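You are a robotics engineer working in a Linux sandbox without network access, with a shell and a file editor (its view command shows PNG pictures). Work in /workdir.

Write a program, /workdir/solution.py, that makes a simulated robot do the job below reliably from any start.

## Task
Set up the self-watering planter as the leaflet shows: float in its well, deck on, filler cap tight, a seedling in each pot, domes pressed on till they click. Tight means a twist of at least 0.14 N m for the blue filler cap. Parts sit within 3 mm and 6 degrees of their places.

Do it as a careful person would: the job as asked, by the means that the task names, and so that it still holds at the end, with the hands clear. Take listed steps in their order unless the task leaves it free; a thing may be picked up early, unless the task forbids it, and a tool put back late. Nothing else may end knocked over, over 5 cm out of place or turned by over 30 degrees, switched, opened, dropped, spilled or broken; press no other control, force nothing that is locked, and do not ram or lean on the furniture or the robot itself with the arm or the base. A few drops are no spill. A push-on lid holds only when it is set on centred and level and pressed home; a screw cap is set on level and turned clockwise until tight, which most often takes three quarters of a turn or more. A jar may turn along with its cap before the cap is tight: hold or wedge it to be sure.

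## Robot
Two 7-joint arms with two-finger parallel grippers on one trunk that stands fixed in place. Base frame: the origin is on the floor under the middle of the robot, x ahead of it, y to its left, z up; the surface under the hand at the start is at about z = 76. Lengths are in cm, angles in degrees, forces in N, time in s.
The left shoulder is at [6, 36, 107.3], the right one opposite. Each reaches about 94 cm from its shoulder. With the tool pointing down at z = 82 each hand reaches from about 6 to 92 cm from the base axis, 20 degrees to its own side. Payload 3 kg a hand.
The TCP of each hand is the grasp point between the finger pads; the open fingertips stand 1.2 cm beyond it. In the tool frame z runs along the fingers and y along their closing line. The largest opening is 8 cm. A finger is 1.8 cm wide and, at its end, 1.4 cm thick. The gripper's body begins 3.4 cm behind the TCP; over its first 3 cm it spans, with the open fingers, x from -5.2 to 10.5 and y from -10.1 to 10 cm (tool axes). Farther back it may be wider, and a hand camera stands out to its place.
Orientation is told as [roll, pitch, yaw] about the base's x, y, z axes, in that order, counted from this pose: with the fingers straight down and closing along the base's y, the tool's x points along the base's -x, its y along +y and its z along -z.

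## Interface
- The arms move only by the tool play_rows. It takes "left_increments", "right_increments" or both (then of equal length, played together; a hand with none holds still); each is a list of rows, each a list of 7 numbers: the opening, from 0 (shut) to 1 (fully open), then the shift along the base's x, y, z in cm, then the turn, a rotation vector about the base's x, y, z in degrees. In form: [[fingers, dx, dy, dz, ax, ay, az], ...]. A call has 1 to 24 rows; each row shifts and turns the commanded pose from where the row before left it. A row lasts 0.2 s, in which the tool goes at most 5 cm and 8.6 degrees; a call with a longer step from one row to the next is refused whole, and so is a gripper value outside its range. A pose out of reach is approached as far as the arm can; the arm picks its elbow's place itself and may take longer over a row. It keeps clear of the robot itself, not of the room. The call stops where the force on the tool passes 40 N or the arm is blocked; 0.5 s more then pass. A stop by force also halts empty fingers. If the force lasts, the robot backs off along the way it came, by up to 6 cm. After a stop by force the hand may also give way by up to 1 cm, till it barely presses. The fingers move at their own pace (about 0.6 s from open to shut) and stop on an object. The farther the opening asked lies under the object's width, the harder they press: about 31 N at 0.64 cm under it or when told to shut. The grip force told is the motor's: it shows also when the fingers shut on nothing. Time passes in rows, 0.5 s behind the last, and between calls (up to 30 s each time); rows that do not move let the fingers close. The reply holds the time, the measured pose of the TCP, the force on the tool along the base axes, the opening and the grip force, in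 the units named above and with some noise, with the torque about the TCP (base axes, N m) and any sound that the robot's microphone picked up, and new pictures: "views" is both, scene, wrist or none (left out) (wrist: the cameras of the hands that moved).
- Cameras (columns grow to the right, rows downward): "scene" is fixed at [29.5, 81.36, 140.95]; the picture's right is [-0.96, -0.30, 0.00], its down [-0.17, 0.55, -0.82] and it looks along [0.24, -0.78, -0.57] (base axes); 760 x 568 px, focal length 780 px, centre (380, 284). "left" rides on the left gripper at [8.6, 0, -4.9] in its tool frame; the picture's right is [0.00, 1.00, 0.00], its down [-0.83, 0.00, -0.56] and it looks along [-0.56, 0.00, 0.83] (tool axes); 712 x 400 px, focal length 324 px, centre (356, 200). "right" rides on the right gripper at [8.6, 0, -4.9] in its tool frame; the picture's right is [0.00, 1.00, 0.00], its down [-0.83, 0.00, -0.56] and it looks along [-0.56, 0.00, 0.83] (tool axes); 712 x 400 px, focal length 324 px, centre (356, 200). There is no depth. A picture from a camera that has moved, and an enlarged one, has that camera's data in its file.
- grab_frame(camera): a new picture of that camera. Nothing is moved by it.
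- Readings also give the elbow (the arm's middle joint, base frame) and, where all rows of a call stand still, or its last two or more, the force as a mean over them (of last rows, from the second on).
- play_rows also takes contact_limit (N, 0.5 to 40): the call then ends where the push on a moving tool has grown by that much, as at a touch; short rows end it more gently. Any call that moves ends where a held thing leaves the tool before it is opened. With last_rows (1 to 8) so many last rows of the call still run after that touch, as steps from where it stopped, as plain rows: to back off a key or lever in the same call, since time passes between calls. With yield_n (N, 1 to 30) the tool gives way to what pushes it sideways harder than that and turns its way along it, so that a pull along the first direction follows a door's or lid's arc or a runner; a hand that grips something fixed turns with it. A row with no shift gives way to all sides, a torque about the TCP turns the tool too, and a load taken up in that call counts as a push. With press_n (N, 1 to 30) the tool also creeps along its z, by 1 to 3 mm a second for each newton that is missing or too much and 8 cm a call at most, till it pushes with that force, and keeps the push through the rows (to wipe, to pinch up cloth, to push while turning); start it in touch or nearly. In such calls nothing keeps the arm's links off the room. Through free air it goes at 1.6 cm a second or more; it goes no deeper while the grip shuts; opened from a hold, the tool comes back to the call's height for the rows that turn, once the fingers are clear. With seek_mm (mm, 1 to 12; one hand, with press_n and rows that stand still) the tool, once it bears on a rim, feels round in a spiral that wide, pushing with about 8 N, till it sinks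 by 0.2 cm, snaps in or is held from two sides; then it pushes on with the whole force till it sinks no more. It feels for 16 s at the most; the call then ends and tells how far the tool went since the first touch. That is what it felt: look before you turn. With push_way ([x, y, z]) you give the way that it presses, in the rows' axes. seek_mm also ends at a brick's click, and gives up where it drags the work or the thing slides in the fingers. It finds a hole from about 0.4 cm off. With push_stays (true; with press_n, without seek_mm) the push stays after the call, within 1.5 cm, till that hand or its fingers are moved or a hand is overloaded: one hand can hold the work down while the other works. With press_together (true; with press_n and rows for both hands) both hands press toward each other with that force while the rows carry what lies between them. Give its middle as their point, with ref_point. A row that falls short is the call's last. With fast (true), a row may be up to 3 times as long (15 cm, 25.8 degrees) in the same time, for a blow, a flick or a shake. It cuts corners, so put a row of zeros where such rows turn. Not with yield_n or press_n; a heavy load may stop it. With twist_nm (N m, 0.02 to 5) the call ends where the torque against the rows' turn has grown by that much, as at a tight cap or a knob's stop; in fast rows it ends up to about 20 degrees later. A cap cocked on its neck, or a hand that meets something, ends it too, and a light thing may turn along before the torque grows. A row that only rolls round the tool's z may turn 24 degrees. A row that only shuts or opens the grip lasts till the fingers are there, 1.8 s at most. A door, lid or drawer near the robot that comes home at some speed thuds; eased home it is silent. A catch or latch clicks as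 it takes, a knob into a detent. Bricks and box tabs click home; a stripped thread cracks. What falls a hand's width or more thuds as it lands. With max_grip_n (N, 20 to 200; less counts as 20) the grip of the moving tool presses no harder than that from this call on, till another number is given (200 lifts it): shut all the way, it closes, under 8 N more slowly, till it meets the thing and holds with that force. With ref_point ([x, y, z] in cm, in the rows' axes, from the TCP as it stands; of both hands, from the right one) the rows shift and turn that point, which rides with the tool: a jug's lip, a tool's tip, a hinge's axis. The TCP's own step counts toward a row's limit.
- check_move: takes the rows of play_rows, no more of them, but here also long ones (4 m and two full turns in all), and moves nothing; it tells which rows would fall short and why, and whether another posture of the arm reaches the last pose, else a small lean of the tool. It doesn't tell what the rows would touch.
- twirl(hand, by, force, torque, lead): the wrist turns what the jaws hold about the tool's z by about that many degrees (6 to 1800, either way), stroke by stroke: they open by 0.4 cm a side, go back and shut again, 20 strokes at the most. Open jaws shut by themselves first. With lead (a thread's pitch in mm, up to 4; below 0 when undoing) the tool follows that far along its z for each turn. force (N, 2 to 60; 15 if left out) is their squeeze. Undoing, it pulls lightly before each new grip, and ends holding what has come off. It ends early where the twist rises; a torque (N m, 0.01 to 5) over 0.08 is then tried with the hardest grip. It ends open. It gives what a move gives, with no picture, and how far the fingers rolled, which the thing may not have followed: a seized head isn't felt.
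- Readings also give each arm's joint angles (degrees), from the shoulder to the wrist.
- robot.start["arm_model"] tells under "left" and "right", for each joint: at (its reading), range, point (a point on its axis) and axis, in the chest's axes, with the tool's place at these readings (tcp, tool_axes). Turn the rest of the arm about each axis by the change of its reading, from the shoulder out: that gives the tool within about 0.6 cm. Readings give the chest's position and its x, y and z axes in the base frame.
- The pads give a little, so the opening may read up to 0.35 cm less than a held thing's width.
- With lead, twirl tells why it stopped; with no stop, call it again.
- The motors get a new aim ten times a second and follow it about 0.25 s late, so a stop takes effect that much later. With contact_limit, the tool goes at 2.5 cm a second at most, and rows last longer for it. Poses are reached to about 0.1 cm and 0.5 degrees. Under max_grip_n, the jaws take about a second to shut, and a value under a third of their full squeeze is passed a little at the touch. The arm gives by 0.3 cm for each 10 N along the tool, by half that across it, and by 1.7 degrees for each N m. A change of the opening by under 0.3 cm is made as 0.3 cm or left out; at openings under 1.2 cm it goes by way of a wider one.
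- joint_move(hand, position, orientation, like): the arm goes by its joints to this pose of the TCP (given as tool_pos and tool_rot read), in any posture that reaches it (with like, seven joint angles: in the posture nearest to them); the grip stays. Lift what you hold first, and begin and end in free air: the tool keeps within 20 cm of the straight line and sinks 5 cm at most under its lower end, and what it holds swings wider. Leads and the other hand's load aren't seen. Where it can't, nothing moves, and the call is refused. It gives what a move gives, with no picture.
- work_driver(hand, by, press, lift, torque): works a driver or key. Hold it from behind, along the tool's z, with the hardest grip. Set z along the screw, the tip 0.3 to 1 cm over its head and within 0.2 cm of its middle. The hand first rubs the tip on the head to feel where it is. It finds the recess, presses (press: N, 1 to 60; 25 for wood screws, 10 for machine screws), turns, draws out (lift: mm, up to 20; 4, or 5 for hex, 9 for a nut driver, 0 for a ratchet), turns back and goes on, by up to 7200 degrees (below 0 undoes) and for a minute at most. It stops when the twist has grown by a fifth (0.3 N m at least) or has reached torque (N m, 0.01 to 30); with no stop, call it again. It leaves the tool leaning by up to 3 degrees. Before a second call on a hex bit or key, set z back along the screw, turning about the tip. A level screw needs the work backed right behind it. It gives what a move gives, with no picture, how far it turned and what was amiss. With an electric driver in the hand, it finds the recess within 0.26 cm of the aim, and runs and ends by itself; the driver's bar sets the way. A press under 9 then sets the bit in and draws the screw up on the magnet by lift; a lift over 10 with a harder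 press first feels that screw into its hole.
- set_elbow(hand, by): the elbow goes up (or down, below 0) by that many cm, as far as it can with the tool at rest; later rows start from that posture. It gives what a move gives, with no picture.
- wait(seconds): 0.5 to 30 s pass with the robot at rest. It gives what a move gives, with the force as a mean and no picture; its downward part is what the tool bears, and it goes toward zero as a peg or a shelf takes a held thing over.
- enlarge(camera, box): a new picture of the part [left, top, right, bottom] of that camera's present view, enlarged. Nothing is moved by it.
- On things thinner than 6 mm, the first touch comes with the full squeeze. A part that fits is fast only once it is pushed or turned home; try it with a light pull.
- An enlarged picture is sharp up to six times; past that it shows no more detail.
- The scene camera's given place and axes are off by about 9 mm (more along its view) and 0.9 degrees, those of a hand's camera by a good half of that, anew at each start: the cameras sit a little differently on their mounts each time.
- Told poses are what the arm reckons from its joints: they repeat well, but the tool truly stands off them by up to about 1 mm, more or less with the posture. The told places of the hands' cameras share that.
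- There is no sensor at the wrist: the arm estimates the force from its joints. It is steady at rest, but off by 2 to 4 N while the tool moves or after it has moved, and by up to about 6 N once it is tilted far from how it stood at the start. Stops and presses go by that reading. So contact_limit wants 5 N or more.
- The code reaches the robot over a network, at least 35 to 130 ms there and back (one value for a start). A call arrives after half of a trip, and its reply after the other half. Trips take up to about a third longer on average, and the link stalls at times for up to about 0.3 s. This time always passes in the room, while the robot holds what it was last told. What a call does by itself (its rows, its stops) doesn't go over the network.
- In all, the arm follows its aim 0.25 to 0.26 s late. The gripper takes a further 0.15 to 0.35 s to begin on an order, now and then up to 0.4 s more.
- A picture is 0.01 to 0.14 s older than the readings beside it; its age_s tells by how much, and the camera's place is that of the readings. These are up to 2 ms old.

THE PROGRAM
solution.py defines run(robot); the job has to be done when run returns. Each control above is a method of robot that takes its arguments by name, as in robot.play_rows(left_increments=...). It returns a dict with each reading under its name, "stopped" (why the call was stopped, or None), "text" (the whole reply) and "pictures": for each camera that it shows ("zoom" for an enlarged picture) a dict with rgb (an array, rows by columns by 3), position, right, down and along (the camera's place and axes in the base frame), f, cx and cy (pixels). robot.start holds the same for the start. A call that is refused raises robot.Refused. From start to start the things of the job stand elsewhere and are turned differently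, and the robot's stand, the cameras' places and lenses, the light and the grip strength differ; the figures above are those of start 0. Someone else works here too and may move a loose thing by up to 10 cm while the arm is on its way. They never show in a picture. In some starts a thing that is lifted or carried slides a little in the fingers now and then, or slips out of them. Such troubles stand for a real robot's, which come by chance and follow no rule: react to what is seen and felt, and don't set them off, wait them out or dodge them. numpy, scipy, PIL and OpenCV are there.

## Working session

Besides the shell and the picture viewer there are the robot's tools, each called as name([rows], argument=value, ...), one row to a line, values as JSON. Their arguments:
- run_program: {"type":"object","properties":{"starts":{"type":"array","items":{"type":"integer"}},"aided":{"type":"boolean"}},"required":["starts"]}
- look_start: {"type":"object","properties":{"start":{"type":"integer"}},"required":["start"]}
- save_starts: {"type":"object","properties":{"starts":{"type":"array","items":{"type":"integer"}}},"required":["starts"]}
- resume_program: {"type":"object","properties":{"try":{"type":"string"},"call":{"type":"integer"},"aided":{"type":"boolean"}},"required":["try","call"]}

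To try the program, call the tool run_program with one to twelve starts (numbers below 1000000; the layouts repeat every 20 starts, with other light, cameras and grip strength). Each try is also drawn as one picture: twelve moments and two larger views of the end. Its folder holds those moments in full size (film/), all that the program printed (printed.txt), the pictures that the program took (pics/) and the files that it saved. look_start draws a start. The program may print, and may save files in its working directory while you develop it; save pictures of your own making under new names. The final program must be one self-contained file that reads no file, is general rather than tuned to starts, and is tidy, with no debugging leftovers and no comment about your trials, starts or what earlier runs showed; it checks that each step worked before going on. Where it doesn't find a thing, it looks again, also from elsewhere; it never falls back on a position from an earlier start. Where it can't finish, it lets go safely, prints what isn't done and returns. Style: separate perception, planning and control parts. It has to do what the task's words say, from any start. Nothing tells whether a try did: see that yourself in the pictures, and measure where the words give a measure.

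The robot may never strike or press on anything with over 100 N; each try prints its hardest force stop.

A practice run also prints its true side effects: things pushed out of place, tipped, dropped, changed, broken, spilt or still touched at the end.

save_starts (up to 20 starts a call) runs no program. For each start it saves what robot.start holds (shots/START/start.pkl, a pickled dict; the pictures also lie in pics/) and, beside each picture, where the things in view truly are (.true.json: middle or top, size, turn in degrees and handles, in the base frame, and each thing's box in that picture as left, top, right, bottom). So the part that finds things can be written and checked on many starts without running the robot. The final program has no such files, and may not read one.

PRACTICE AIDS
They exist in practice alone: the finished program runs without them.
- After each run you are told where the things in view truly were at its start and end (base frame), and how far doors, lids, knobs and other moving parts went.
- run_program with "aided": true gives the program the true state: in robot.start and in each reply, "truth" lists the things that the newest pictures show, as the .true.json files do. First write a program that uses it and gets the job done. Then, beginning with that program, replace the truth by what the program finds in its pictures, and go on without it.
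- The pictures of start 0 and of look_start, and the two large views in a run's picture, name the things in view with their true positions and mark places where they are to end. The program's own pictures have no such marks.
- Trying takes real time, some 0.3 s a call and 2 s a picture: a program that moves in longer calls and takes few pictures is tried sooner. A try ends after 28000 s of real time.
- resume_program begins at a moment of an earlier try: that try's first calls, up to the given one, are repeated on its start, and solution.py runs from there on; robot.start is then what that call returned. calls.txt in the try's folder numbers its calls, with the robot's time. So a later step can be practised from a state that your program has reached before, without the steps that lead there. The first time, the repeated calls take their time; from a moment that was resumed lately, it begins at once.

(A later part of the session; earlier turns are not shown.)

```bash
cd /workdir && cat src/30* src/40* src/42*
```

```text
# ======================================================================================================
# Perception: what is known of the table, kept up to date from new pictures
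# ======================================================================================================

COUNTS = {FLOAT: 1, CAP: 1, POT: 3, PLUG: 3, DOME: 3}
STAND_Z = TABLE_Z + BOARD.THICKNESS - STAND.low[2]


class Seat:
    """Where a part belongs on another (base). They meet by entry above it; turned or pressed, it sinks by travel."""

    # How far aside, high and tilted a seated part may seem: the trough's white walls and a seedling's soil show poorly.
    LEEWAY = {DECK: (0.7, 0.18, 3.2), PLUG: (0.9, 0.7, 10)}

    def __init__(self, shape, base, offset, entry, travel=0.0):
        self.shape, self.base, self.offset, self.entry, self.travel = shape, base, offset, entry, travel

    @property
    def pose(self):
        return self.base.pose @ self.offset

    @property
    def up(self):
        return self.base.pose.axis

    def depth(self, thing):
        return -self.pose.to_local(thing.pose.p)[2]

    def holds(self, thing):
        """Whether the thing sits here."""
        pose = self.pose.along(-np.clip(self.depth(thing), 0, self.travel))
        off = pose.to_local(thing.middle) - self.shape.middle
        angle = angle_between(pose.axis, thing.pose.axis) if self.shape.round else pose.off(thing.pose)[1]
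        limits = self.LEEWAY.get(self.shape, (0.3, 0.3, 5))
        return thing.shape is self.shape and np.all(np.less((norm(off[:2]), abs(off[2]), angle), limits))


class World:
    """The known things, and those of them that belong to the planter by now (fitted)."""

    def __init__(self):
        self.things, self.fitted, self.level = [], [], None
        self.clutter, self.doubted_places = Clutter(), []

    def of(self, *shapes):
        return [thing for thing in self.things if thing.shape in shapes]

    def one(self, shape):
        return self.of(shape)[0]

    def loose(self, *shapes):
        return [thing for thing in self.of(*shapes) if thing not in self.fitted]

    def others(self, *things):
        return [other for other in self.things if other not in things and other.shape is not BOARD]

    def missing(self):
        return [shape for shape, count in COUNTS.items() if len(self.of(shape)) < count]

    def ground(self, without=None):
        bearers = self.of(BOARD, STAND, TROUGH, DECK) + [thing for thing in self.fitted if thing.shape.round]
        return Ground([thing for thing in bearers if thing is not without])

    def stands_firm(self, trough):
        """Whether the trough is level, and borne wherever something will be pressed onto it."""
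        under = Ground(self.of(BOARD)).under(trough.pose.to_world(rectangle(12.5, 1.6, 0)[0]))
        return trough.pose.tilt < 2 and np.ptp(under) < 0.3

    def is_on_planter(self, thing):
        return np.all(abs(self.one(TROUGH).pose.to_local(thing.middle)[:2]) < TROUGH.HALF)

    def seats(self, shape):
        trough, deck = self.one(TROUGH), self.one(DECK)
        pots = [pot for pot in self.of(POT) if pot in self.fitted]
        pots.sort(key=lambda pot: deck.pose.to_local(pot.pose.p)[0])
        places = {FLOAT: [(trough, TROUGH.WELL_X, 0.8, 2.6)],
                  DECK: [(trough, 0, 5.3, 1.1)],
                  CAP: [(deck, DECK.NECK_X, 1.55, 0.57, 0.6)],
                  POT: [(deck, x, -2.5, 3.0) for x in DECK.HOLES_X],
                  PLUG: [(pot, 0, 0.4, 3.6) for pot in pots],
                  DOME: [(pot, 0, 4.1, 2.9, 0.1) for pot in pots]}
        return [Seat(shape, base, Pose([x, 0, z]), *lengths) for base, x, z, *lengths in places[shape]]

    def search(self, thing, views):
        return Search(thing.shape, views, self.ground(thing), self.others(thing))

    def shift(self, thing, pose):
        """Gives the thing a new pose; the whole planter goes along with a part of it."""
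        before = thing.pose
        thing.move_to(pose)
        if thing in self.fitted:
            motion = (thing.pose @ before.inverse()).rigid()
            for other in self.fitted:
                if other is not thing:
                    other.pose = motion @ other.pose

    def find_large(self, board, views, close_views, far_views):
        """Finds deck, trough and leaflet around the board, and calibrates the cameras on the first two."""
        clear = clearest_views(views, board.middle, [], 6)
        deck = Search(DECK, clear, Ground(height=STAND_Z)).long_thing(board.middle, 24)
        calibrate([deck], views + close_views, [])
        trough = Search(TROUGH, clear, Ground([board])).long_thing(board.middle, 24, (0.3, 4))
        if min(deck.score, trough.score) < 0.3 or calibrate([deck, trough], views + close_views, [deck, trough]) < 0.6:
            raise Trouble("the trough and the deck don't show clearly")
        board = Search(BOARD, views, Ground(), [deck, trough]).long_thing(board.middle, 2)
        leaflet = Search(LEAFLET, far_views, Ground(), [deck, trough]).long_thing(board.middle, 36)
        self.things, self.fitted = [board, deck, trough] + [leaflet] * (leaflet.score > LIKELY), [trough]
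        self.level = trough.pose.p[2]

    def is_new(self, thing, sighted=()):
        """Whether the round thing is another than the known ones of its kind, and than those just sighted."""
        others = (*sighted, *self.of(thing.shape))
        return all(norm(thing.middle - other.middle) > 1.4 * thing.shape.radius for other in others)

    def sightings(self, shape, views, centre, half):
        """What may be missing parts of that kind around the centre; the likeliest come first."""
        wanted, others, ground, found = COUNTS[shape] - len(self.of(shape)), self.others(), self.ground(), []
        for spot in Search(shape, views, ground, others).spots(centre[:2] - half, centre[:2] + half, wanted + 4):
            clear = clearest_views(views, spot, others, 5)
            if clear and sum(thing.score > 0.65 for thing in found) < wanted:
                found.append(Search(shape, clear, ground, others).round_thing(spot))
                found.sort(key=lambda thing: -thing.score)
                found = [thing for i, thing in enumerate(found) if self.is_new(thing, found[:i])]
        return [thing for thing in found if thing.score > 0.25]

    def accept(self, thing):
        """Takes a sighting for a missing part, if it is good enough."""
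        if thing.shape in self.missing() and thing.score > FAINT.get(thing.shape, LIKELY) and self.is_new(thing):
            self.things.append(thing)

    def find_again(self, thing, views):
        """Finds the planter, or the loose deck, within a hand's width of where it was."""
        others = [other for other in self.loose(DECK, *COUNTS) if other is not thing]
        if thing in self.fitted:
            thing = self.one(TROUGH)
            search = Search(Assembly(self.fitted), views, Ground(self.of(BOARD)), others)
            found = search.long_thing(thing.middle, 14, (0.3, 4))
        else:
            on_stand = Search(DECK, views, Ground(height=STAND_Z), others).long_thing(thing.middle, 14, (0.3, 4))
            found = self.search(thing, views).fallen_thing(thing.middle, 14, on_stand)
        if found.certainty < LIKELY:
            raise Lost(thing, f"the {thing.name} is not to be found")
        self.shift(thing, found.pose)
        if thing in self.fitted and abs(thing.pose.p[2] - self.level) > 0.3:
            self.level = thing.pose.p[2]

    def refit(self, thing, views):
        """Brings the place of a thing up to date."""
        search, standing = self.search(thing, views), thing.pose.tilt < 1.5 or thing in self.fitted
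        found = search.near(thing.pose, 0.03 if standing else 5, height=0.08 if standing else 0.2)
        if thing in self.loose(*COUNTS) and found.match < (0.68 if standing else 0.6):
            other = search.round_thing(thing.middle)
            if other.match > found.match + 0.08 and other.score > found.score:
                found = other
        if found.certainty < FAINT.get(thing.shape, LIKELY) or angle_between(found.pose.axis, thing.pose.axis) > 25:
            raise Lost(thing, f"the {thing.name} is no longer as it was seen")
        self.shift(thing, found.pose)

    def refit_planter(self, views):
        """Brings the planter's place up to date. It slides about, but keeps its height and its tilt."""
        trough = self.one(TROUGH)
        search = Search(Assembly(self.fitted), views, None, self.others(*self.fitted))
        found = search.near(trough.pose.at_height(self.level), 0.03, height=0.02)
        if found.match < 0.45:
            raise Lost(trough, "the planter is no longer where it was seen")
        self.shift(trough, found.pose)

    def refit_base(self, base, view):
        """Corrects the planter's place from a close picture of that part of it."""
        found = self.search(base, [view]).fitted(Belief(base.pose, (0.1, 0.1, 0.01), (0.03, 0.03, 0.05)), 0.2)
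        if found.match > 0.4:
            self.shift(base, found.pose)

    def seen_in(self, seat, thing, views):
        """Whether the pictures show the thing in that seat; if so, it belongs to the planter from now on.

        An empty well or pot has edges much like those of a float or a seedling, so their colours have to show.
        A thing that was not put there has to show more clearly than one that was.
        """
        def best(shift, tilt, reach):
            starts = [seat.pose.along(-depth) for depth in np.arange(0, seat.travel + 0.1, 0.3)]
            fits = [search.fitted(Belief(start, shift, tilt), reach) for start in starts]
            return max(fits, key=lambda fit: fit.match)

        search = self.search(thing, views)
        seated, free = best(0.05, 0.3, 0.2), best(0.5, 5, 0.6)
        found = free if free.match > seated.match + 0.12 else seated
        margin = seated.score - 0.3 if thing.shape in (FLOAT, PLUG) else seated.certainty - LIKELY
        shows = margin > (0 if thing in self.things else 0.12) or free.score > SURE
        if not (shows and seat.holds(found)):
            return False
        self.admit(thing, seat, seat.depth(found))
        return True

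    def admit(self, thing, seat, depth):
        thing.pose = seat.pose.along(-np.clip(depth, 0, seat.travel))
        self.things += [thing] * (thing not in self.things)
        self.fitted += [thing] * (thing not in self.fitted)

    def strike_out(self, thing):
        self.things = [other for other in self.things if other is not thing]
        self.fitted = [other for other in self.fitted if other is not thing]

    def deck_came_off(self, views):
        """Whether the deck, which nothing holds in place as long as it is bare, has left its ledges."""
        deck = self.one(DECK)
        if self.fitted[-1] is not deck or self.seen_in(self.seats(DECK)[0], deck, views):
            return False
        self.fitted.remove(deck)
        return True

    def find_seated(self, shape, views):
        """Looks whether a missing part sits in one of its seats."""
        for seat in self.seats(shape):
            if seat.base in self.fitted and shape in self.missing() and not any(map(seat.holds, self.of(shape))):
                self.seen_in(seat, Thing(shape, seat.pose), views)

    def check_neighbours(self, view, but):
        """Sees that the loose parts that the picture should show plainly are there. Each place is doubted but once."""
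        for thing in self.loose(*COUNTS):
            plain = view.scale(thing.middle) > 9 and view.shows(thing.skin, self.others(thing)).mean() > 0.9
            if plain and thing is not but and all(norm(thing.middle - place) > 1 for place in self.doubted_places):
                if self.search(thing, [view]).near(thing.pose, 2, 0.6).certainty < 0.35:
                    self.doubted_places.append(thing.middle)
                    raise Lost(thing, f"a {thing.name} is no longer where it was seen")


# ======================================================================================================
# Planning: the arm's reach
# ======================================================================================================

# Balls on the tool's axis (z, radius), and in the bent forearm (back from the wrist, inward, radius).
WRIST_BALLS = np.array([(-12, 4.8), (-16, 4.8), (-20, 4.8), (-25, 4.8)])
FOREARM_BALLS = np.array([(0, -1, 5.5), (0, 7, 5.2), (7, 9, 4.2), (13, 8, 4.5), (19, 4.5, 5.5),
                          (26, 0, 6), (33, 0, 6.5)])
BALL_RADII = np.r_[WRIST_BALLS[:, -1], FOREARM_BALLS[:, -1]]
# The same, and balls around the hand and from the shoulder to the elbow.
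BULK_RADII = np.r_[BALL_RADII, 9, 12, 9, 7, 7]


class Kinematics:
    """One arm's joints, from the model that the robot tells. Works on many poses at once."""

    def __init__(self, hand, start):
        model = start["arm_model"][hand]
        chest = Pose(start["chest position"], np.array(start["chest axes"]).T)
        self.side = SIDE[hand]
        self.rest = np.array(model["at"])
        self.limits = np.array(model["range"])
        self.points = chest.to_world(model["point"])
        self.axes = unit(np.array(model["axis"]) @ chest.R.T)
        self.tool = chest @ Pose(model["tcp"], Rotation.from_matrix(np.array(model["tool_axes"]).T).as_matrix())

    def forward(self, q):
        """TCP places and rotations, and the joints' points and axes, for joint angles (n, 7)."""
        R, t = np.tile(np.eye(3), (len(q), 1, 1)), np.zeros((len(q), 3))
        points, axes = [], []
        for j in range(7):
            points.append(R @ self.points[j] + t)
            axes.append(R @ self.axes[j])
            R = R @ turn((q[:, j:j + 1] - self.rest[j]) * self.axes[j])
            t = points[-1] - R @ self.points[j]
        return R @ self.tool.p + t, R @ self.tool.R, np.stack(points, 1), np.stack(axes, 1)

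    def balls(self, q):
        """The centres of the balls that fill the wrist and the forearm, for joint angles (n, 7)."""
        p, R, points, axes = self.forward(q)
        wrist = p[:, None] + WRIST_BALLS[:, :1] * R[:, None, :, 2]
        back, inward = FOREARM_BALLS[:, :1], FOREARM_BALLS[:, 1:2]
        forearm = points[:, 5:6] + self.side * (back * axes[:, 4:5] - inward * axes[:, 5:6])
        return np.concatenate([wrist, forearm], axis=1)

    def bulk(self, q):
        """The centres of the balls that hold the whole arm."""
        p, R, points, _ = self.forward(q)
        upper_arm = np.linspace(points[:, 1], points[:, 3], 4, axis=1)
        return np.concatenate([self.balls(q), (p - 7 * R[..., 2])[:, None], upper_arm], axis=1)

    def coordinates(self, p, R):
        """Tool poses as rows of place, swing from straight down, and yaw counted within the wrist's range."""
        lean = swing(-EZ, R[..., 2])
        level = turn(-lean) @ R
        yaw = bearing(-level[..., 0])
        middle = bearing(p - self.points[0]) + self.side * self.limits[6].mean()
        return np.concatenate([p, lean, (middle + wrap(yaw - middle))[..., None]], axis=-1)

    @staticmethod
    def poses(coordinates):
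        return coordinates[..., :3], turn(coordinates[..., 3:6]) @ turn(coordinates[..., 6:] * EZ) @ TOOL_DOWN

    def solve(self, p, R):
        """Joint angles for tool poses, followed from the rest posture, and the degrees left to the nearest limit."""
        q = np.tile(self.rest, (len(p), 1))
        first, last = self.coordinates(self.tool.p, self.tool.R), self.coordinates(p, R)
        for share in np.r_[np.linspace(0, 1, 15)[1:], np.ones(5)]:
            aim_p, aim_R = self.poses(first + share * (last - first))
            now_p, now_R, points, axes = self.forward(q)
            miss = np.c_[(aim_p - now_p) / 30, np.radians(turn_vector(aim_R @ now_R.transpose(0, 2, 1)))]
            J = np.concatenate([np.cross(axes, now_p[:, None] - points) / 30, axes], axis=2)
            step = J @ np.linalg.solve(J.transpose(0, 2, 1) @ J + 2e-3 * np.eye(6), miss[..., None])
            q = q + np.degrees(np.clip(step[..., 0], -0.6, 0.6))
        room = np.minimum(q - self.limits[:, 0], self.limits[:, 1] - q).min(axis=1)
        room = np.minimum.reduce([room, q[:, 3] - 38, 125 - abs(q[:, 4]), q[:, 5] + 5])
        return q, np.where(norm(miss) < 0.01, room, -90.0)

    def joints(self, pose):
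        return self.solve(pose.p[None], pose.R[None])[0][0]

    def reaches(self, pose, room=4.0):
        return self.solve(pose.p[None], pose.R[None])[1][0] > room

    def halfway(self, a, b):
        return Pose(*self.poses((self.coordinates(a.p, a.R) + self.coordinates(b.p, b.R)) / 2))

    def between(self, a, b, step, turn_step, eased=False):
        """The tool poses after a, up to b, no farther apart than the given steps; eased, they start and end slowly."""
        first, last = self.coordinates(a.p, a.R), self.coordinates(b.p, b.R)
        change = last - first
        turning = norm([norm(change[3:6]), change[6]]) * (1 + 0.3 * (norm(change[3:6]) > 5))
        for n in itertools.count(1):
            sizes = np.minimum(0.3 * np.minimum(np.arange(1, n + 1), np.arange(n, 0, -1)), 1) if eased else np.ones(n)
            if sizes.sum() >= max(norm(change[:3]) / step, turning / turn_step):
                shares = np.cumsum(sizes) / sizes.sum()
                return [Pose(p, R) for p, R in zip(*self.poses(first + shares[:, None] * change))]


# ======================================================================================================
# Planning: the hand, and the ways to hold each part
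# ======================================================================================================

TIP = box_skin((-0.9, 0, -0.6), (0.9, 1.45, 1.2), 0.5)
ROOT = box_skin((-1.05, 0, -3.4), (1.05, 1.45, -0.6), 0.75)
ROOT[:, 1] += np.interp(ROOT[:, 2], (-2.4, -0.6), (1.15, 0))
BODY = np.vstack([box_skin((-2.1, -10.2, -10), (2.1, 10.2, -3.4), 1.4),
                  box_skin((-5.2, -1.9, -8.2), (-2.8, 1.9, -4.5), 1.3),
                  box_skin((7, -1.6, -8.8), (11, 1.6, -4.3), 1.3),
                  line((2.5, 0, -8.5), (8, 0, -5), 1.0)[0],
                  box_skin((-3.2, -9, -15), (3.2, 9, -10.5), 2.3)])


def hand_points(opening):
    """Groups of points over the hand, in the tool frame, each with the gap that it should keep."""
    def both(finger):
        return np.vstack([(finger + opening / 2 * EY) * [1, side, 1] for side in (1, -1)])
    return [(both(TIP), 0.3), (both(ROOT), 0.5), (BODY, 1.2)]


class Grips:
    """The tool poses, in a part's own frame, in which it can be held, and how much each is to be avoided."""

    def __init__(self, width, pads, yaws=(0,), leans=range(-170, 181, 10), spare=1.6, back=0.0, frame=Pose()):
        self.width, self.opening, self.release = width, width + spare, width + 0.6 * spare
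        self.poses, self.costs = [], []
        for (*pad, cost), yaw, lean in itertools.product(pads, yaws, leans):
            self.poses.append(frame @ Pose(pad, tool_rotation(yaw, lean)).along(-PAD - back))
            self.costs.append(cost)


def by_fingertips(width, *heights):
    return Grips(width, [(0, 0, z, 0) for z in heights], (0, 7.5), spare=1.0, back=0.5)


def end_to_end(shape, out):
    """Grips on a lying part's two ends, that far above its axis."""
    lying = Pose(R=turn(-90 * EY))
    return Grips(shape.height, [(shape.height / 2, 0, out, 0)], (90, -90), span(20, 10), 1.2, frame=lying)


def by_a_web(leans, cost):
    """Grips on the deck between two of its holes."""
    pads = [(x, 0, z, cost + abs(x) + 6 * z) for x in (0.8, -5.6) for z in (0.25, 0.65, 1.03)]
    return Grips(2.2, pads, (90, -90), leans, 1.6)


GRIPS = {
    FLOAT: Grips(0.8, [(0, 0, 5.2, 0), (0.6, 0, 5.2, 2), (-0.6, 0, 5.2, 2)], spare=2.2),
    CAP: Grips(3.3, [(0, 0, 1.08, 0), (0, 0, 1.42, 1.5), (0, 0, 0.75, 0), (0, 0, 0.42, 0), (0, 0, 0.08, 1.5)]),
    POT: Grips(4.7, [(0, 0, 3.5, 0), (0, 0, 4.2, 0.5), (0, 0, 4.5, 4)]),
    PLUG: Grips(3.3, [(0, 0, 4.0, 0), (0, 0, 4.75, 0.5), (0, 0, 5.0, 4)]),
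    DOME: Grips(4.75, [(0, 0, 1.9, 0), (0, 0, 2.4, 0.5), (0, 0, 1.3, 0.5)]),
    DECK: Grips(2.2, [(0.8, 0, 0.25, 0), (0.8, 0, 1.03, 5)], yaws=(90, -90), leans=(0,), spare=2.2),
    TROUGH: Grips(0.95, [(0, 3.25, 5.0, 0), (0, -3.25, 5.0, 0)], yaws=(0, 180), leans=(0,), spare=1.8),
}
# Poorer grips, which will do to move a part out of a tight place.
SPARE_GRIPS = {
    FLOAT: [by_fingertips(1.7, 0.6, 1.6), end_to_end(FLOAT, 0.3)],
    CAP: [by_fingertips(3.3, 0.4, 1.1), end_to_end(CAP, 1.0)],
    POT: [by_fingertips(4.7, 3.5), by_fingertips(3.8, 1.0), end_to_end(POT, 1.55)],
    PLUG: [by_fingertips(3.3, 4.0, 3.0), by_fingertips(3.0, 1.2)],
    DOME: [by_fingertips(4.75, 1.0, 2.2), end_to_end(DOME, 0.3)],
    DECK: [by_a_web(range(-40, 11, 10), 0), by_a_web((20, 30, 40), 10)],  # the latter hide its face from the camera
}

# The tilt at which each part lies on its side; one from which it falls onto its foot, and one onto its side.
LYING = {FLOAT: 90, CAP: 90, POT: 79, PLUG: 84, DOME: 89}
RIGHTING = {FLOAT: 12, CAP: 28, POT: 16, PLUG: 12, DOME: 24}
TOPPLING = {FLOAT: 90, CAP: 102, POT: 115, PLUG: 84, DOME: 110}


def spins(pose, shape, step=15):
    """The poses that are all the same for that shape; the first has its y level."""
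    if not shape.round:
        return [pose]
    first = Pose(pose.p, tilted(pose.tilt, bearing(pose.axis) if pose.tilt > 3 else 0.0)).aligned(pose.axis)
    return [first @ Pose(R=R) for R in yawed(np.arange(0, 360, step))]
```

```bash
cd /workdir && cat src/44* src/46* src/60*
```

```text
# ======================================================================================================
# Planning: grasps and places
# ======================================================================================================

APPROACH = 9.0  # the straight way in to a grasp
BY_FEEL = 0.2  # the last of the way down, which need not be clear


class Transfer:
    """A plan: that arm takes that thing with the tool at grip (one of grips, in the thing's frame) to goal."""

    def __init__(self, pick_cost, put_cost, arm, thing, grips, grip, goal):
        self.pick_cost, self.cost = pick_cost, pick_cost + put_cost
        self.arm, self.thing, self.grips, self.grip, self.goal = arm, thing, grips, grip, goal


class Shove:
    """A plan: that arm's shut fingers go from the pose tool by that shift.

    They push the thing ahead of them, or else they bear on it, and it rolls half as far.
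    """

    def __init__(self, cost, arm, thing, tool, shift, rolls):
        self.cost, self.arm, self.thing, self.tool, self.shift, self.rolls = cost, arm, thing, tool, shift, rolls


def cheapest(plans):
    return min((plan for plan in plans if np.isfinite(plan.cost)), key=lambda plan: plan.cost, default=None)


class Planner:
    """Judges tool poses against what is known of the table. Costs are infinite for what can't be done."""

    DETOUR = 3.0  # the cost of standing a part up first
    RISKY = 40.0  # plans that cost more are a last resort

    def __init__(self, world, arms):
        self.world, self.arms = world, arms
        self.shunned = []

    def other(self, arm):
        return self.arms[arm is self.arms[0]]

    @contextmanager
    def shunning(self, arm, pose):
        """If trouble comes up meanwhile, later plans keep that arm away from that tool pose."""
        try:
            yield
        except Trouble:
            self.shunned.append((arm, pose))
            raise

    def crowding(self, points, wanted, things):
        """The cost of sets of points (n, m, 3) coming nearer than wanted to the table or to those things."""
        def cost(gap):
            return np.where(gap < 0.3 * wanted, 1e3, (2 - gap / wanted).clip(0) ** 2)

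        total = cost(points[..., 2].min(axis=1) - TABLE_Z)
        low, high = points.min(axis=1) - 2 * wanted, points.max(axis=1) + 2 * wanted
        for thing in things:
            skin = thing.skin
            near = np.all((low < skin.max(axis=0)) & (high > skin.min(axis=0)), axis=1)
            if near.any():
                total[near] += cost(thing.distance(points[near]).min(axis=1))
        return total

    def judge(self, arm, poses, opening, ignore=(), under_way=False, caution=1.0):
        """The cost of the arm's being at each of the poses. Under way its load counts too; caution widens the gaps."""
        p, R = np.array([pose.p for pose in poses]), np.array([pose.R for pose in poses])
        costs = np.full(len(poses), np.inf)
        index = np.flatnonzero((R[:, 2, 2] < -0.4) & (abs(R[:, 2, 1]) < (0.9 if under_way else 0.6)))
        if not len(index):
            return costs
        q, room = arm.kinematics.solve(p[index], R[index])
        index, q, room = index[room > 3], q[room > 3], room[room > 3]
        if not len(index):
            return costs
        p, R = p[index], R[index]
        things = [thing for thing in self.world.things if thing not in ignore and thing is not arm.load]
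        groups = [(points, min(wanted * caution, 1.5)) for points, wanted in hand_points(opening)]
        if under_way and arm.load:
            groups.append((arm.hold.to_world(arm.load.shape.skin), 1.0))
        cost = (20 - room).clip(0) / 8
        for points, wanted in groups:
            points = np.float32(points @ R.transpose(0, 2, 1) + p[:, None])
            cost += self.crowding(points, wanted, things) + self.intrusion(self.world.clutter.distance(points))
        balls = arm.kinematics.balls(q)
        gaps = np.min([balls[..., 2] - TABLE_Z, *(thing.distance(balls) for thing in things)], axis=0) - BALL_RADII
        cost += np.where(gaps.min(axis=1) < 1.0, 1e3, 2 * (4 - gaps.min(axis=1)).clip(0))
        cost += self.intrusion(self.world.clutter.distance(balls) - BALL_RADII - 1)
        apart = norm(arm.kinematics.bulk(q)[:, :, None] - self.other(arm).bulk_at_home)
        cost += np.interp((apart - BULK_RADII - BULK_RADII[:, None]).min(axis=(1, 2)), (1, 1.5, 8), (1e3, 12, 0))
        costs[index] = np.where(cost < 1e3, cost, np.inf)
        return costs

    @staticmethod
    def intrusion(gaps):
        """The cost of coming near the clutter. It stays finite, as the clutter's outline is only a bound."""
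        nearest = np.interp(gaps.min(axis=1), (-6, -1.5, 0, 1.5, 3, 4.5), (30, 14, 8, 3, 0.7, 0))
        return nearest + 4 * (1.5 - gaps).clip(0, 4).mean(axis=1)

    @staticmethod
    def awkwardness(arm, poses):
        """A slight cost for leaning the tool, turning it far, and reaching across to the other side."""
        c = arm.kinematics.coordinates(np.array([pose.p for pose in poses]), np.array([pose.R for pose in poses]))
        return (norm(c[:, 3:6]) / 22) ** 2 + (c[:, 6] / 110) ** 2 + 0.06 * (8 - SIDE[arm.hand] * c[:, 1]).clip(0)

    def stances(self, arm, poses, opening, ignore=()):
        costs = self.judge(arm, poses, opening, ignore) + self.awkwardness(arm, poses)
        for i, (who, bad) in itertools.product(np.flatnonzero(np.isfinite(costs)), self.shunned):
            if who is arm and norm(poses[i].p - bad.p) < 2:
                costs[i] += 0.75 * max(40 - poses[i].off(bad)[1], 0)
        return costs

    def approaches(self, arm, poses, opening):
        """The cost of the worst pose on the straight way in to each of the poses."""
        backs = np.linspace(0, APPROACH, 4)[1:]
        costs = self.judge(arm, [pose.along(-back) for back in backs for pose in poses], opening)
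        return costs.reshape(len(backs), -1).max(axis=0)

    def transfers(self, arm, thing, goals, grips):
        """The best ways for that arm to bring the thing to one of the goals."""
        starts = spins(thing.pose, thing.shape)
        tools = [start @ grip for grip in grips.poses for start in starts]
        picks = self.stances(arm, tools, grips.opening)
        close = np.flatnonzero(np.isfinite(picks))
        if len(close):
            picks[close] = (picks[close] + self.approaches(arm, [tools[i] for i in close], grips.opening)) * 0.6
        picks = picks.reshape(len(grips.poses), -1) + np.array(grips.costs)[:, None]
        usable = np.flatnonzero(np.isfinite(picks.min(axis=1)))
        if not len(usable) or not goals:
            return []
        step = 15 if len(goals) == 1 else 30
        ends = [end for goal in goals for end in spins(goal, thing.shape, 180 if goal.tilt > 8 else step)]
        puts = self.stances(arm, [end @ grips.poses[i] for i in usable for end in ends], grips.release, [thing])
        plans = []
        for i, put in zip(usable, puts.reshape(len(usable), -1) + [3 * (end.tilt > 8) for end in ends]):
            for j in np.argsort(picks[i])[:3]:
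                grip = thing.pose.inverse() @ starts[j] @ grips.poses[i]
                plans.append(Transfer(picks[i, j], put.min(), arm, thing, grips, grip, ends[put.argmin()]))
        return plans

    def best_transfer(self, things, goals_of, spare=False):
        return cheapest(plan for thing in things for goals in [goals_of(thing)] for arm in self.arms
                        for grips in (SPARE_GRIPS[thing.shape] if spare else [GRIPS[thing.shape]])
                        for plan in self.transfers(arm, thing, goals, grips))

    def detour(self, things, direct):
        """A plan that leaves one of the round things better placed, if the direct plan is poor or there is none."""
        if direct and direct.pick_cost < self.RISKY:
            plan = direct.thing.pose.tilt > 45 and self.best_transfer(things, self.standing_rests)
            return plan if plan and plan.cost + self.DETOUR < direct.cost else None
        risky = []
        for plan in filter(None, self.ways_out(things)):
            if plan.cost < self.RISKY:
                return plan
            risky.append(plan)
        return None if direct else cheapest(risky)

    def ways_out(self, things):
        """The best plan of each kind, or None, for things that lie badly; the most helpful kinds come first."""
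        upturned = [thing for thing in things if thing.pose.tilt > 120]
        neighbours = [other for other in self.world.loose(*COUNTS)
                      if other not in things and min(other.distance(thing.middle) for thing in things) < 6]
        for some, goals_of in ((things, self.standing_rests),
                               (things, self.lying_rests),
                               (upturned, lambda thing: self.rests(thing, TOPPLING[thing.shape])),
                               (upturned, lambda thing: self.rests(thing, round(thing.pose.tilt))),
                               (neighbours, self.standing_rests),
                               (neighbours, self.lying_rests)):
            yield self.best_transfer(some, goals_of)
            yield self.best_transfer(some, goals_of, spare=True)
        yield cheapest(plan for thing in things for plan in self.shoves(thing))

    def shoves(self, thing):
        """Plans to push the thing to where it has more room, or to roll it a little way there."""
        lying, ground = abs(thing.pose.tilt - 90) < 30, self.world.ground(thing)
        for way in range(0, 360, 90 if lying else 30):
            ahead = turn((bearing(thing.pose.axis) + way) * EZ)[:, 0]
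            behind = thing.middle + (((thing.skin - thing.middle) @ ahead).min() - 2.2) * ahead
            behind[2] = max(ground.under(behind + circle(1.2, 0)[0]).max() + 0.3, thing.middle[2] - 0.7)
            if behind[2] < thing.middle[2] + 0.3:
                yield from self.strokes(thing, behind, np.outer((0, *range(3, 13)), ahead), rolls=False)
            if lying and way % 180:
                above = thing.middle + (thing.shape.radius + 0.1) * EZ - 0.4 * ahead
                yield from self.strokes(thing, above, np.outer((0, 3.4), ahead), rolls=True)

    def strokes(self, thing, tip, shifts, rolls):
        """Plans that start the shut fingertips at tip and move them by one of the shifts, which lie in a row."""
        gains = self.gains(thing, shifts / 2 if rolls else shifts)
        rotations = [turn(lean) @ tool_rotation(yaw)
                     for *lean, yaw in grid(span(30, 15), span(30, 15), (0,), range(0, 360, 15))]
        tools = [Pose(tip + abs(R[2, :2]) @ TIP.max(axis=0)[:2] * EZ, R).along(-1.2) for R in rotations]
        for arm in self.arms if gains.max() > 0.1 else ():
            costs = self.stances(arm, tools, 0, [thing] * rolls)
            for i in np.argsort(costs)[:min(np.isfinite(costs).sum(), 16)]:
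                along = np.maximum.accumulate(self.judge(arm, list(map(tools[i].shifted, shifts)), 0, [thing]))
                along = np.where((gains > 0.1) & (along < self.RISKY / 2), along - 8 * gains, np.inf)
                cost = costs[i] + along.min() + self.approaches(arm, [tools[i]], 0)[0]
                yield Shove(cost, arm, thing, tools[i], shifts[along.argmin()], rolls)

    def gains(self, thing, shifts):
        """How much room for a hand the thing gains by each of a row of shifts, as far as its way is free."""
        swept = thing.skin + 0.3 * EZ + shifts[:, None]
        gaps = np.minimum(self.room(swept, thing), self.world.one(BOARD).distance(swept) + 0.5).min(axis=1)
        room = self.room(thing.middle + circle(7, 2, gap=2)[0] + shifts[:, None], thing).clip(max=8).mean(axis=1)
        free = np.logical_and.accumulate(gaps > min(gaps[0], 0.1) - 0.1)
        return np.where(free, room - room[0] - 0.02 * norm(shifts), -np.inf)

    def room(self, points, thing):
        """How far the points are from all but that thing and the board."""
        return np.min([other.distance(points) for other in (self.world.clutter, *self.world.others(thing))], axis=0)

    def endings(self, arm, goals):
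        """The poses, out of the goals, in which the arm can set down what it holds; the best come first."""
        if not goals:
            return []
        ends = [end for goal in goals for end in spins(goal, arm.load.shape)]
        tools = [end @ arm.hold.inverse() for end in ends]
        costs = self.stances(arm, [tool.shifted(BY_FEEL * EZ) for tool in tools], arm.grips.release)
        costs += [tool.off(arm.pose)[1] / 300 + 3 * (end.tilt > 8) for tool, end in zip(tools, ends)]
        return [ends[i] for i in np.argsort(costs) if np.isfinite(costs[i])]

    def free_spots(self, thing, count):
        """Places on the bare table or board, with room around them, not far from the thing."""
        world, ground = self.world, self.world.ground()
        xy = grid(span(24, 2), span(36, 2)) + world.one(BOARD).middle[:2] - [12, 0]
        around = np.c_[xy, ground.under(xy)][:, None] + np.vstack([circle(r, 0, gap=2)[0] for r in (2, 4.5)])
        level = np.all(abs(ground.under(around) - around[..., 2]) < 0.2, axis=1)
        bare = np.all(world.clutter.is_open(around) | (world.one(BOARD).distance(around) < 0.2), axis=1)
        room, away = self.room(np.c_[xy, ground.under(xy) + 2.5], thing), norm(xy - thing.middle[:2])
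        merit = room.clip(max=9) - 0.06 * away - 0.15 * abs(xy[:, 0] - 54)
        merit[~(level & bare & (room > 4) & (away > 3))] = -np.inf
        spots = []
        while len(spots) < count and np.isfinite(merit.max()):
            spots.append(xy[merit.argmax()])
            merit[norm(xy - spots[-1]) < 9] = -np.inf
        return np.reshape(spots, (-1, 2))

    def rests(self, thing, tilt, ways=range(0, 360, 45)):
        """Poses in which to leave the thing on a free spot, with its top tilted by that much in one of those ways."""
        ground, spots = self.world.ground(), self.free_spots(thing, 3)
        rotations = [tilted(tilt, way) for way in (ways if tilt % 180 else (0,))]
        return [Pose(p, R) for R in rotations if len(spots) for p in ground.rest(thing.shape, R, spots)]

    def standing_rests(self, thing):
        return self.rests(thing, 0) + self.rests(thing, RIGHTING[thing.shape])

    def lying_rests(self, thing):
        return self.rests(thing, LYING[thing.shape], (130, 180, 230))

    def firm_places(self, trough):
        """Poses near the trough's own in which it stands level and wholly on the board; the nearest come first."""
        board, others, found = self.world.one(BOARD), self.world.others(trough), []
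        base, outside = rectangle(13.0, 3.0, 0, 3.0)[0], rectangle(13.5, 3.7, 2.5, 1.0)[0]
        places = grid(span(12, 1), span(12, 1), (0,)) + trough.pose.at_height(board.pose.p[2] + BOARD.THICKNESS).p
        for yaw in span(90, 5):
            R = turn((trough.pose.yaw + yaw) * EZ)
            fits = np.all(board.distance(places[:, None] + base @ R.T - 0.5 * EZ) < 0, axis=1)
            points = places[fits, None] + outside @ R.T
            room = np.min([other.distance(points).min(axis=1, initial=9) for other in others], axis=0)
            found += [(norm(p - trough.pose.p) + abs(yaw) / 8 + 3 * max(2.5 - gap, 0), Pose(p, R))
                      for p, gap in zip(places[fits], room) if gap > 0.8]
        return [pose for _, pose in sorted(found, key=lambda entry: entry[0])]

    def viewpoints(self, arm, point, distance, used=()):
        """Tool poses from which the hand's camera sees that point, unlike the used ones; the best come first."""
        poses = [arm.aimed(point, yaw, lean, distance) for yaw in span(120, 20) for lean in (-22, -10, 2, 14)]
        costs = self.judge(arm, poses, arm.opening, under_way=True, caution=5) + self.awkwardness(arm, poses)
        around, things = point + grid((-1.5, 1.5), (-1.5, 1.5), (1.0,)), self.world.others(arm.load)
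        things = [thing for thing in things if thing.distance(point) > 1]
        for i in np.flatnonzero(np.isfinite(costs)):
            eye = (poses[i] @ arm.eye).p
            costs[i] += 6 * np.any([np.zeros(4), *(thing.hides(around, eye) for thing in things)], axis=0).mean()
            costs[i] += sum(max(35 - angle_between(eye - point, view.eye.p - point), 0) / 5 for view in used)
        return [poses[i] for i in np.argsort(costs) if np.isfinite(costs[i])]


# ======================================================================================================
# Planning: ways through the air
# ======================================================================================================

class Route:
    """Waypoints (way), the poses on each leg between them, and what being at each of those costs."""

    NARROW, BLOCKED = 10.0, 100.0

    def __init__(self, way, legs, costs):
        self.way, self.clear, self.costs = way, np.isfinite(costs).all(), costs.clip(max=self.BLOCKED)
        self.stations = [(number, pose) for number, leg in enumerate(legs) for pose in leg]
        self.cost = self.costs.max() + 0.05 * self.costs.sum() + 0.04 * len(costs) + 0.1 * len(way)
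        self.narrow = self.costs.max() > self.NARROW


class Router:
    """Finds ways from where an arm is to a goal: plain ones first, and where they are tight, bent ones."""

    EASY, TIGHT, BENDS = 0.5, 3.0, 80
    SPREAD = np.array([4, 4, 4, 8, 8, 0, 15])  # of a bend, in the kinematics' coordinates

    def __init__(self, planner, arm, goal):
        self.kinematics, self.start, self.goal = arm.kinematics, arm.pose, goal
        self.judge = partial(planner.judge, arm, opening=max(arm.order, arm.opening), under_way=True, caution=4)
        self.cramped_ends = [end for end in (self.start, goal) if np.isinf(self.judge([end])[0])]
        self.random = np.random.default_rng(0)

    def plain_ways(self):
        start, goal = self.start, self.goal
        top, halfway = max(start.p[2], goal.p[2]), self.kinematics.halfway(start, goal)
        yield [goal]
        for up in (0, 3, 6, 10, 15):
            yield [start.at_height(top + up), goal.at_height(top + up), goal]
        for up in (3, 8):
            for via in ([], [pose.aligned(-EZ).at_height(top + up) for pose in (start, goal)]):
                yield [start.shifted(up * EZ), *via, goal.shifted(up * EZ), goal]
        for back, up, via in itertools.product((10, 20), (3, 10), (halfway, halfway.aligned(-EZ))):
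            via = Pose([max(halfway.p[0] - back, 42), halfway.p[1], top + up], via.R)
            yield [start.at_height(top + up), via, goal.at_height(top + up), goal]

    def weighed(self, way):
        """Next to an end that is cramped itself, a lack of room is dear but no bar."""
        legs = [self.kinematics.between(a, b, 2.0, 10) for a, b in zip([self.start] + way, way)]
        poses = sum(legs, [])
        costs = self.judge(poses)
        for end in self.cramped_ends:
            costs[np.all(np.less([pose.off(end) for pose in poses], (4, 12)), axis=1) & np.isinf(costs)] = 20
        return Route(way, legs, costs)

    def bent(self, route):
        """The way with a new waypoint beside one of its dearer poses, perhaps instead of the waypoints next to it."""
        number, pose = route.stations[np.argmax(route.costs * self.random.random(len(route.costs)))]
        bend = self.SPREAD * self.random.normal(size=7) * self.random.uniform(0.3, 1.5)
        via = Pose(*self.kinematics.poses(self.kinematics.coordinates(pose.p, pose.R) + bend))
        before, after = self.random.integers(2, size=2)
        return route.way[:max(number - before, 0)] + [via] + route.way[number + after:-1] + [self.goal]

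    def routes(self):
        """The clear routes that were found; the best come first."""
        routes = []
        for way in self.plain_ways():
            routes.append(self.weighed(way))
            if routes[-1].costs.max() < self.EASY:
                break
        best = cheapest(routes)
        for _ in range(self.BENDS):
            if best.costs.max() > self.TIGHT:
                best = cheapest([best, self.weighed(self.bent(best))])
        return [route for route in sorted({best, *routes}, key=lambda route: route.cost) if route.clear]


# ======================================================================================================
# Control: one arm, its gripper and its camera
# ======================================================================================================

class Arm:
    """Sends rows to one arm and keeps its readings. What it holds (load) rides with it, at hold in the tool frame."""

    GRIP_N, MOST_ROWS = 20, 24

    def __init__(self, robot, hand):
        self.robot, self.hand = robot, hand
        self.kinematics, self.camera = Kinematics(hand, robot.start), Camera()
        self.load = self.hold = self.grips = None
        self.snaps, self.attempts, self.leaning = 0, 0, False
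        self.read(robot.start)
        self.order = min(self.opening, 8.0)
        self.lens = View(self.camera, robot.start["pictures"][hand], self.pose, self.opening)
        self.eye = self.pose.inverse() @ self.lens.told
        self.home = Pose([35, 54 * SIDE[hand], 108], TOOL_DOWN)
        self.bulk_at_home = self.kinematics.bulk(self.kinematics.joints(self.home)[None])[0]

    def read(self, reply):
        R = Rotation.from_euler("xyz", reply[f"{self.hand}_tool_rot"], degrees=True).as_matrix()
        self.pose = Pose(reply[f"{self.hand}_tool_pos"], R @ TOOL_DOWN)
        self.opening = reply[f"{self.hand}_opening"]
        self.force = np.array(reply[f"{self.hand}_contact_force"])
        self.joints = np.array(reply[f"{self.hand}_joint angles"])
        if self.load:
            self.load.pose = self.pose @ self.hold

    def call(self, control, **arguments):
        try:
            reply = getattr(self.robot, control)(**arguments)
        except self.robot.Refused as refusal:
            raise Trouble(f"{control} was refused: {refusal}") from refusal
        self.read(reply)
        self.snaps += "snap" in str(reply.get("heard"))
        return reply

    def rows(self, poses):
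        return [[self.order / 8, *map(float, b.p - a.p), *map(float, turn_vector(b.R @ a.R.T))]
                for a, b in zip([self.pose] + poses, poses)]

    def play(self, poses, **options):
        """Moves through the poses, a row for each; returns the last reply."""
        rows = self.rows(poses)
        for first in range(0, len(rows), self.MOST_ROWS):
            reply = self.call("play_rows", **{f"{self.hand}_increments": rows[first:first + self.MOST_ROWS]}, **options)
            was_leaning, self.leaning = self.leaning, "leant on" in reply["text"]
            if self.leaning and not was_leaning:
                raise Trouble(f"the {self.hand} arm brushed against something")
            if reply["stopped"]:
                break
        if self.load and reply["stopped"]:
            self.call("wait", seconds=1.0)
        if self.load and self.opening < self.grips.width / 2 - 0.1:
            load, self.load = self.load, None
            raise Lost(load, f"the {load.name} slipped out of the fingers")
        return reply

    def path(self, waypoints, step, turn_step, eased=False):
        return [pose for a, b in zip([self.pose] + waypoints, waypoints)
                for pose in self.kinematics.between(a, b, step, turn_step, eased)]

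    def can_follow(self, waypoints):
        """Asks the robot whether it reaches all along that way from its present posture."""
        rows = self.rows(self.path(waypoints, 40, 50))
        try:
            return "every row is in reach" in self.robot.check_move(**{f"{self.hand}_increments": rows})["text"]
        except self.robot.Refused:
            return False

    def follow(self, waypoints, step=4.8):
        """Moves through free air. After a push the arm aims deeper than it stands, so a miss is made up for."""
        goal = waypoints[-1]
        reply = self.play(self.path(waypoints, step, 8.3, eased=True) + [goal])
        if not reply["stopped"] and 0.4 < self.pose.off(goal)[0] < 2.5:
            reply = self.play(self.path([goal], step, 8.3) + [goal])
        if reply["stopped"] or self.pose.off(goal)[0] > 1.0:
            raise Trouble(f"the {self.hand} arm did not get where it should: {reply['stopped'] or 'it fell short'}")

    def wound_up(self, by):
        """Whether a joint stands that far from the posture that the plans reckon with."""
        return abs(self.joints - self.kinematics.joints(self.pose)).max() > by

    def unwind(self):
        orientation = Rotation.from_matrix(self.pose.R @ TOOL_DOWN).as_euler("xyz", degrees=True)
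        self.call("joint_move", hand=self.hand, position=self.pose.p.tolist(), orientation=orientation.tolist(),
                  like=self.kinematics.joints(self.pose).tolist())

    def settle(self, pose):
        """Goes to a pose close by, and corrects what is left."""
        self.follow([pose], 2.0)
        for _ in range(2):
            if np.any(np.greater(self.pose.off(pose), (0.025, 0.15))):
                self.follow([pose])

    def feel(self, *stages, limit=6.0):
        """Moves through (pose, cm a row) stages till the tool touches something; returns the reply."""
        poses = [self.pose]
        for pose, step in stages:
            poses += self.kinematics.between(poses[-1], pose, step, 3.0)
        return self.play(poses[1:], contact_limit=limit)

    def press(self, force, rows=6, **options):
        return self.play([self.pose] * rows, press_n=force, **options)

    def twirl(self, by, torque, pitch):
        """Turns what lies between the fingers; returns how far they rolled, and whether it came to bear that torque."""
        text = self.call("twirl", hand=self.hand, by=by, force=25, torque=torque, lead=pitch)["text"]
        self.order = self.opening
        rolled = re.search(r"fingers rolled: -?([\d.]+)", text)
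        return float(rolled[1]) if rolled else 0.0, "torque asked" in text

    def open_to(self, opening):
        self.order = opening
        self.play([self.pose] * 2, max_grip_n=self.GRIP_N)

    def aimed(self, point, yaw, lean, distance):
        """The tool pose at which the camera looks at the point from that distance."""
        R = tool_rotation(yaw, lean)
        return Pose(point - R @ self.eye.along(distance).p, R)

    def look(self, points=None):
        """A picture of all that the camera sees, or an enlarged one of the given points."""
        if points is None:
            reply = self.robot.grab_frame(camera=self.hand)
        else:
            size = self.lens.size
            pixels = self.lens.pixels((self.pose @ self.eye @ self.camera.mount).to_local(points)).clip(0, size)
            half = size / 2 * np.clip(np.max(np.ptp(pixels, axis=0) / size) * 1.1, 1 / 6, 0.995)
            centre = np.clip((pixels.min(axis=0) + pixels.max(axis=0)) / 2, half, size - half)
            reply = self.robot.enlarge(camera=self.hand, box=[*map(float, centre - half), *map(float, centre + half)])
        return View(self.camera, next(iter(reply["pictures"].values())), self.pose, self.opening)
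```

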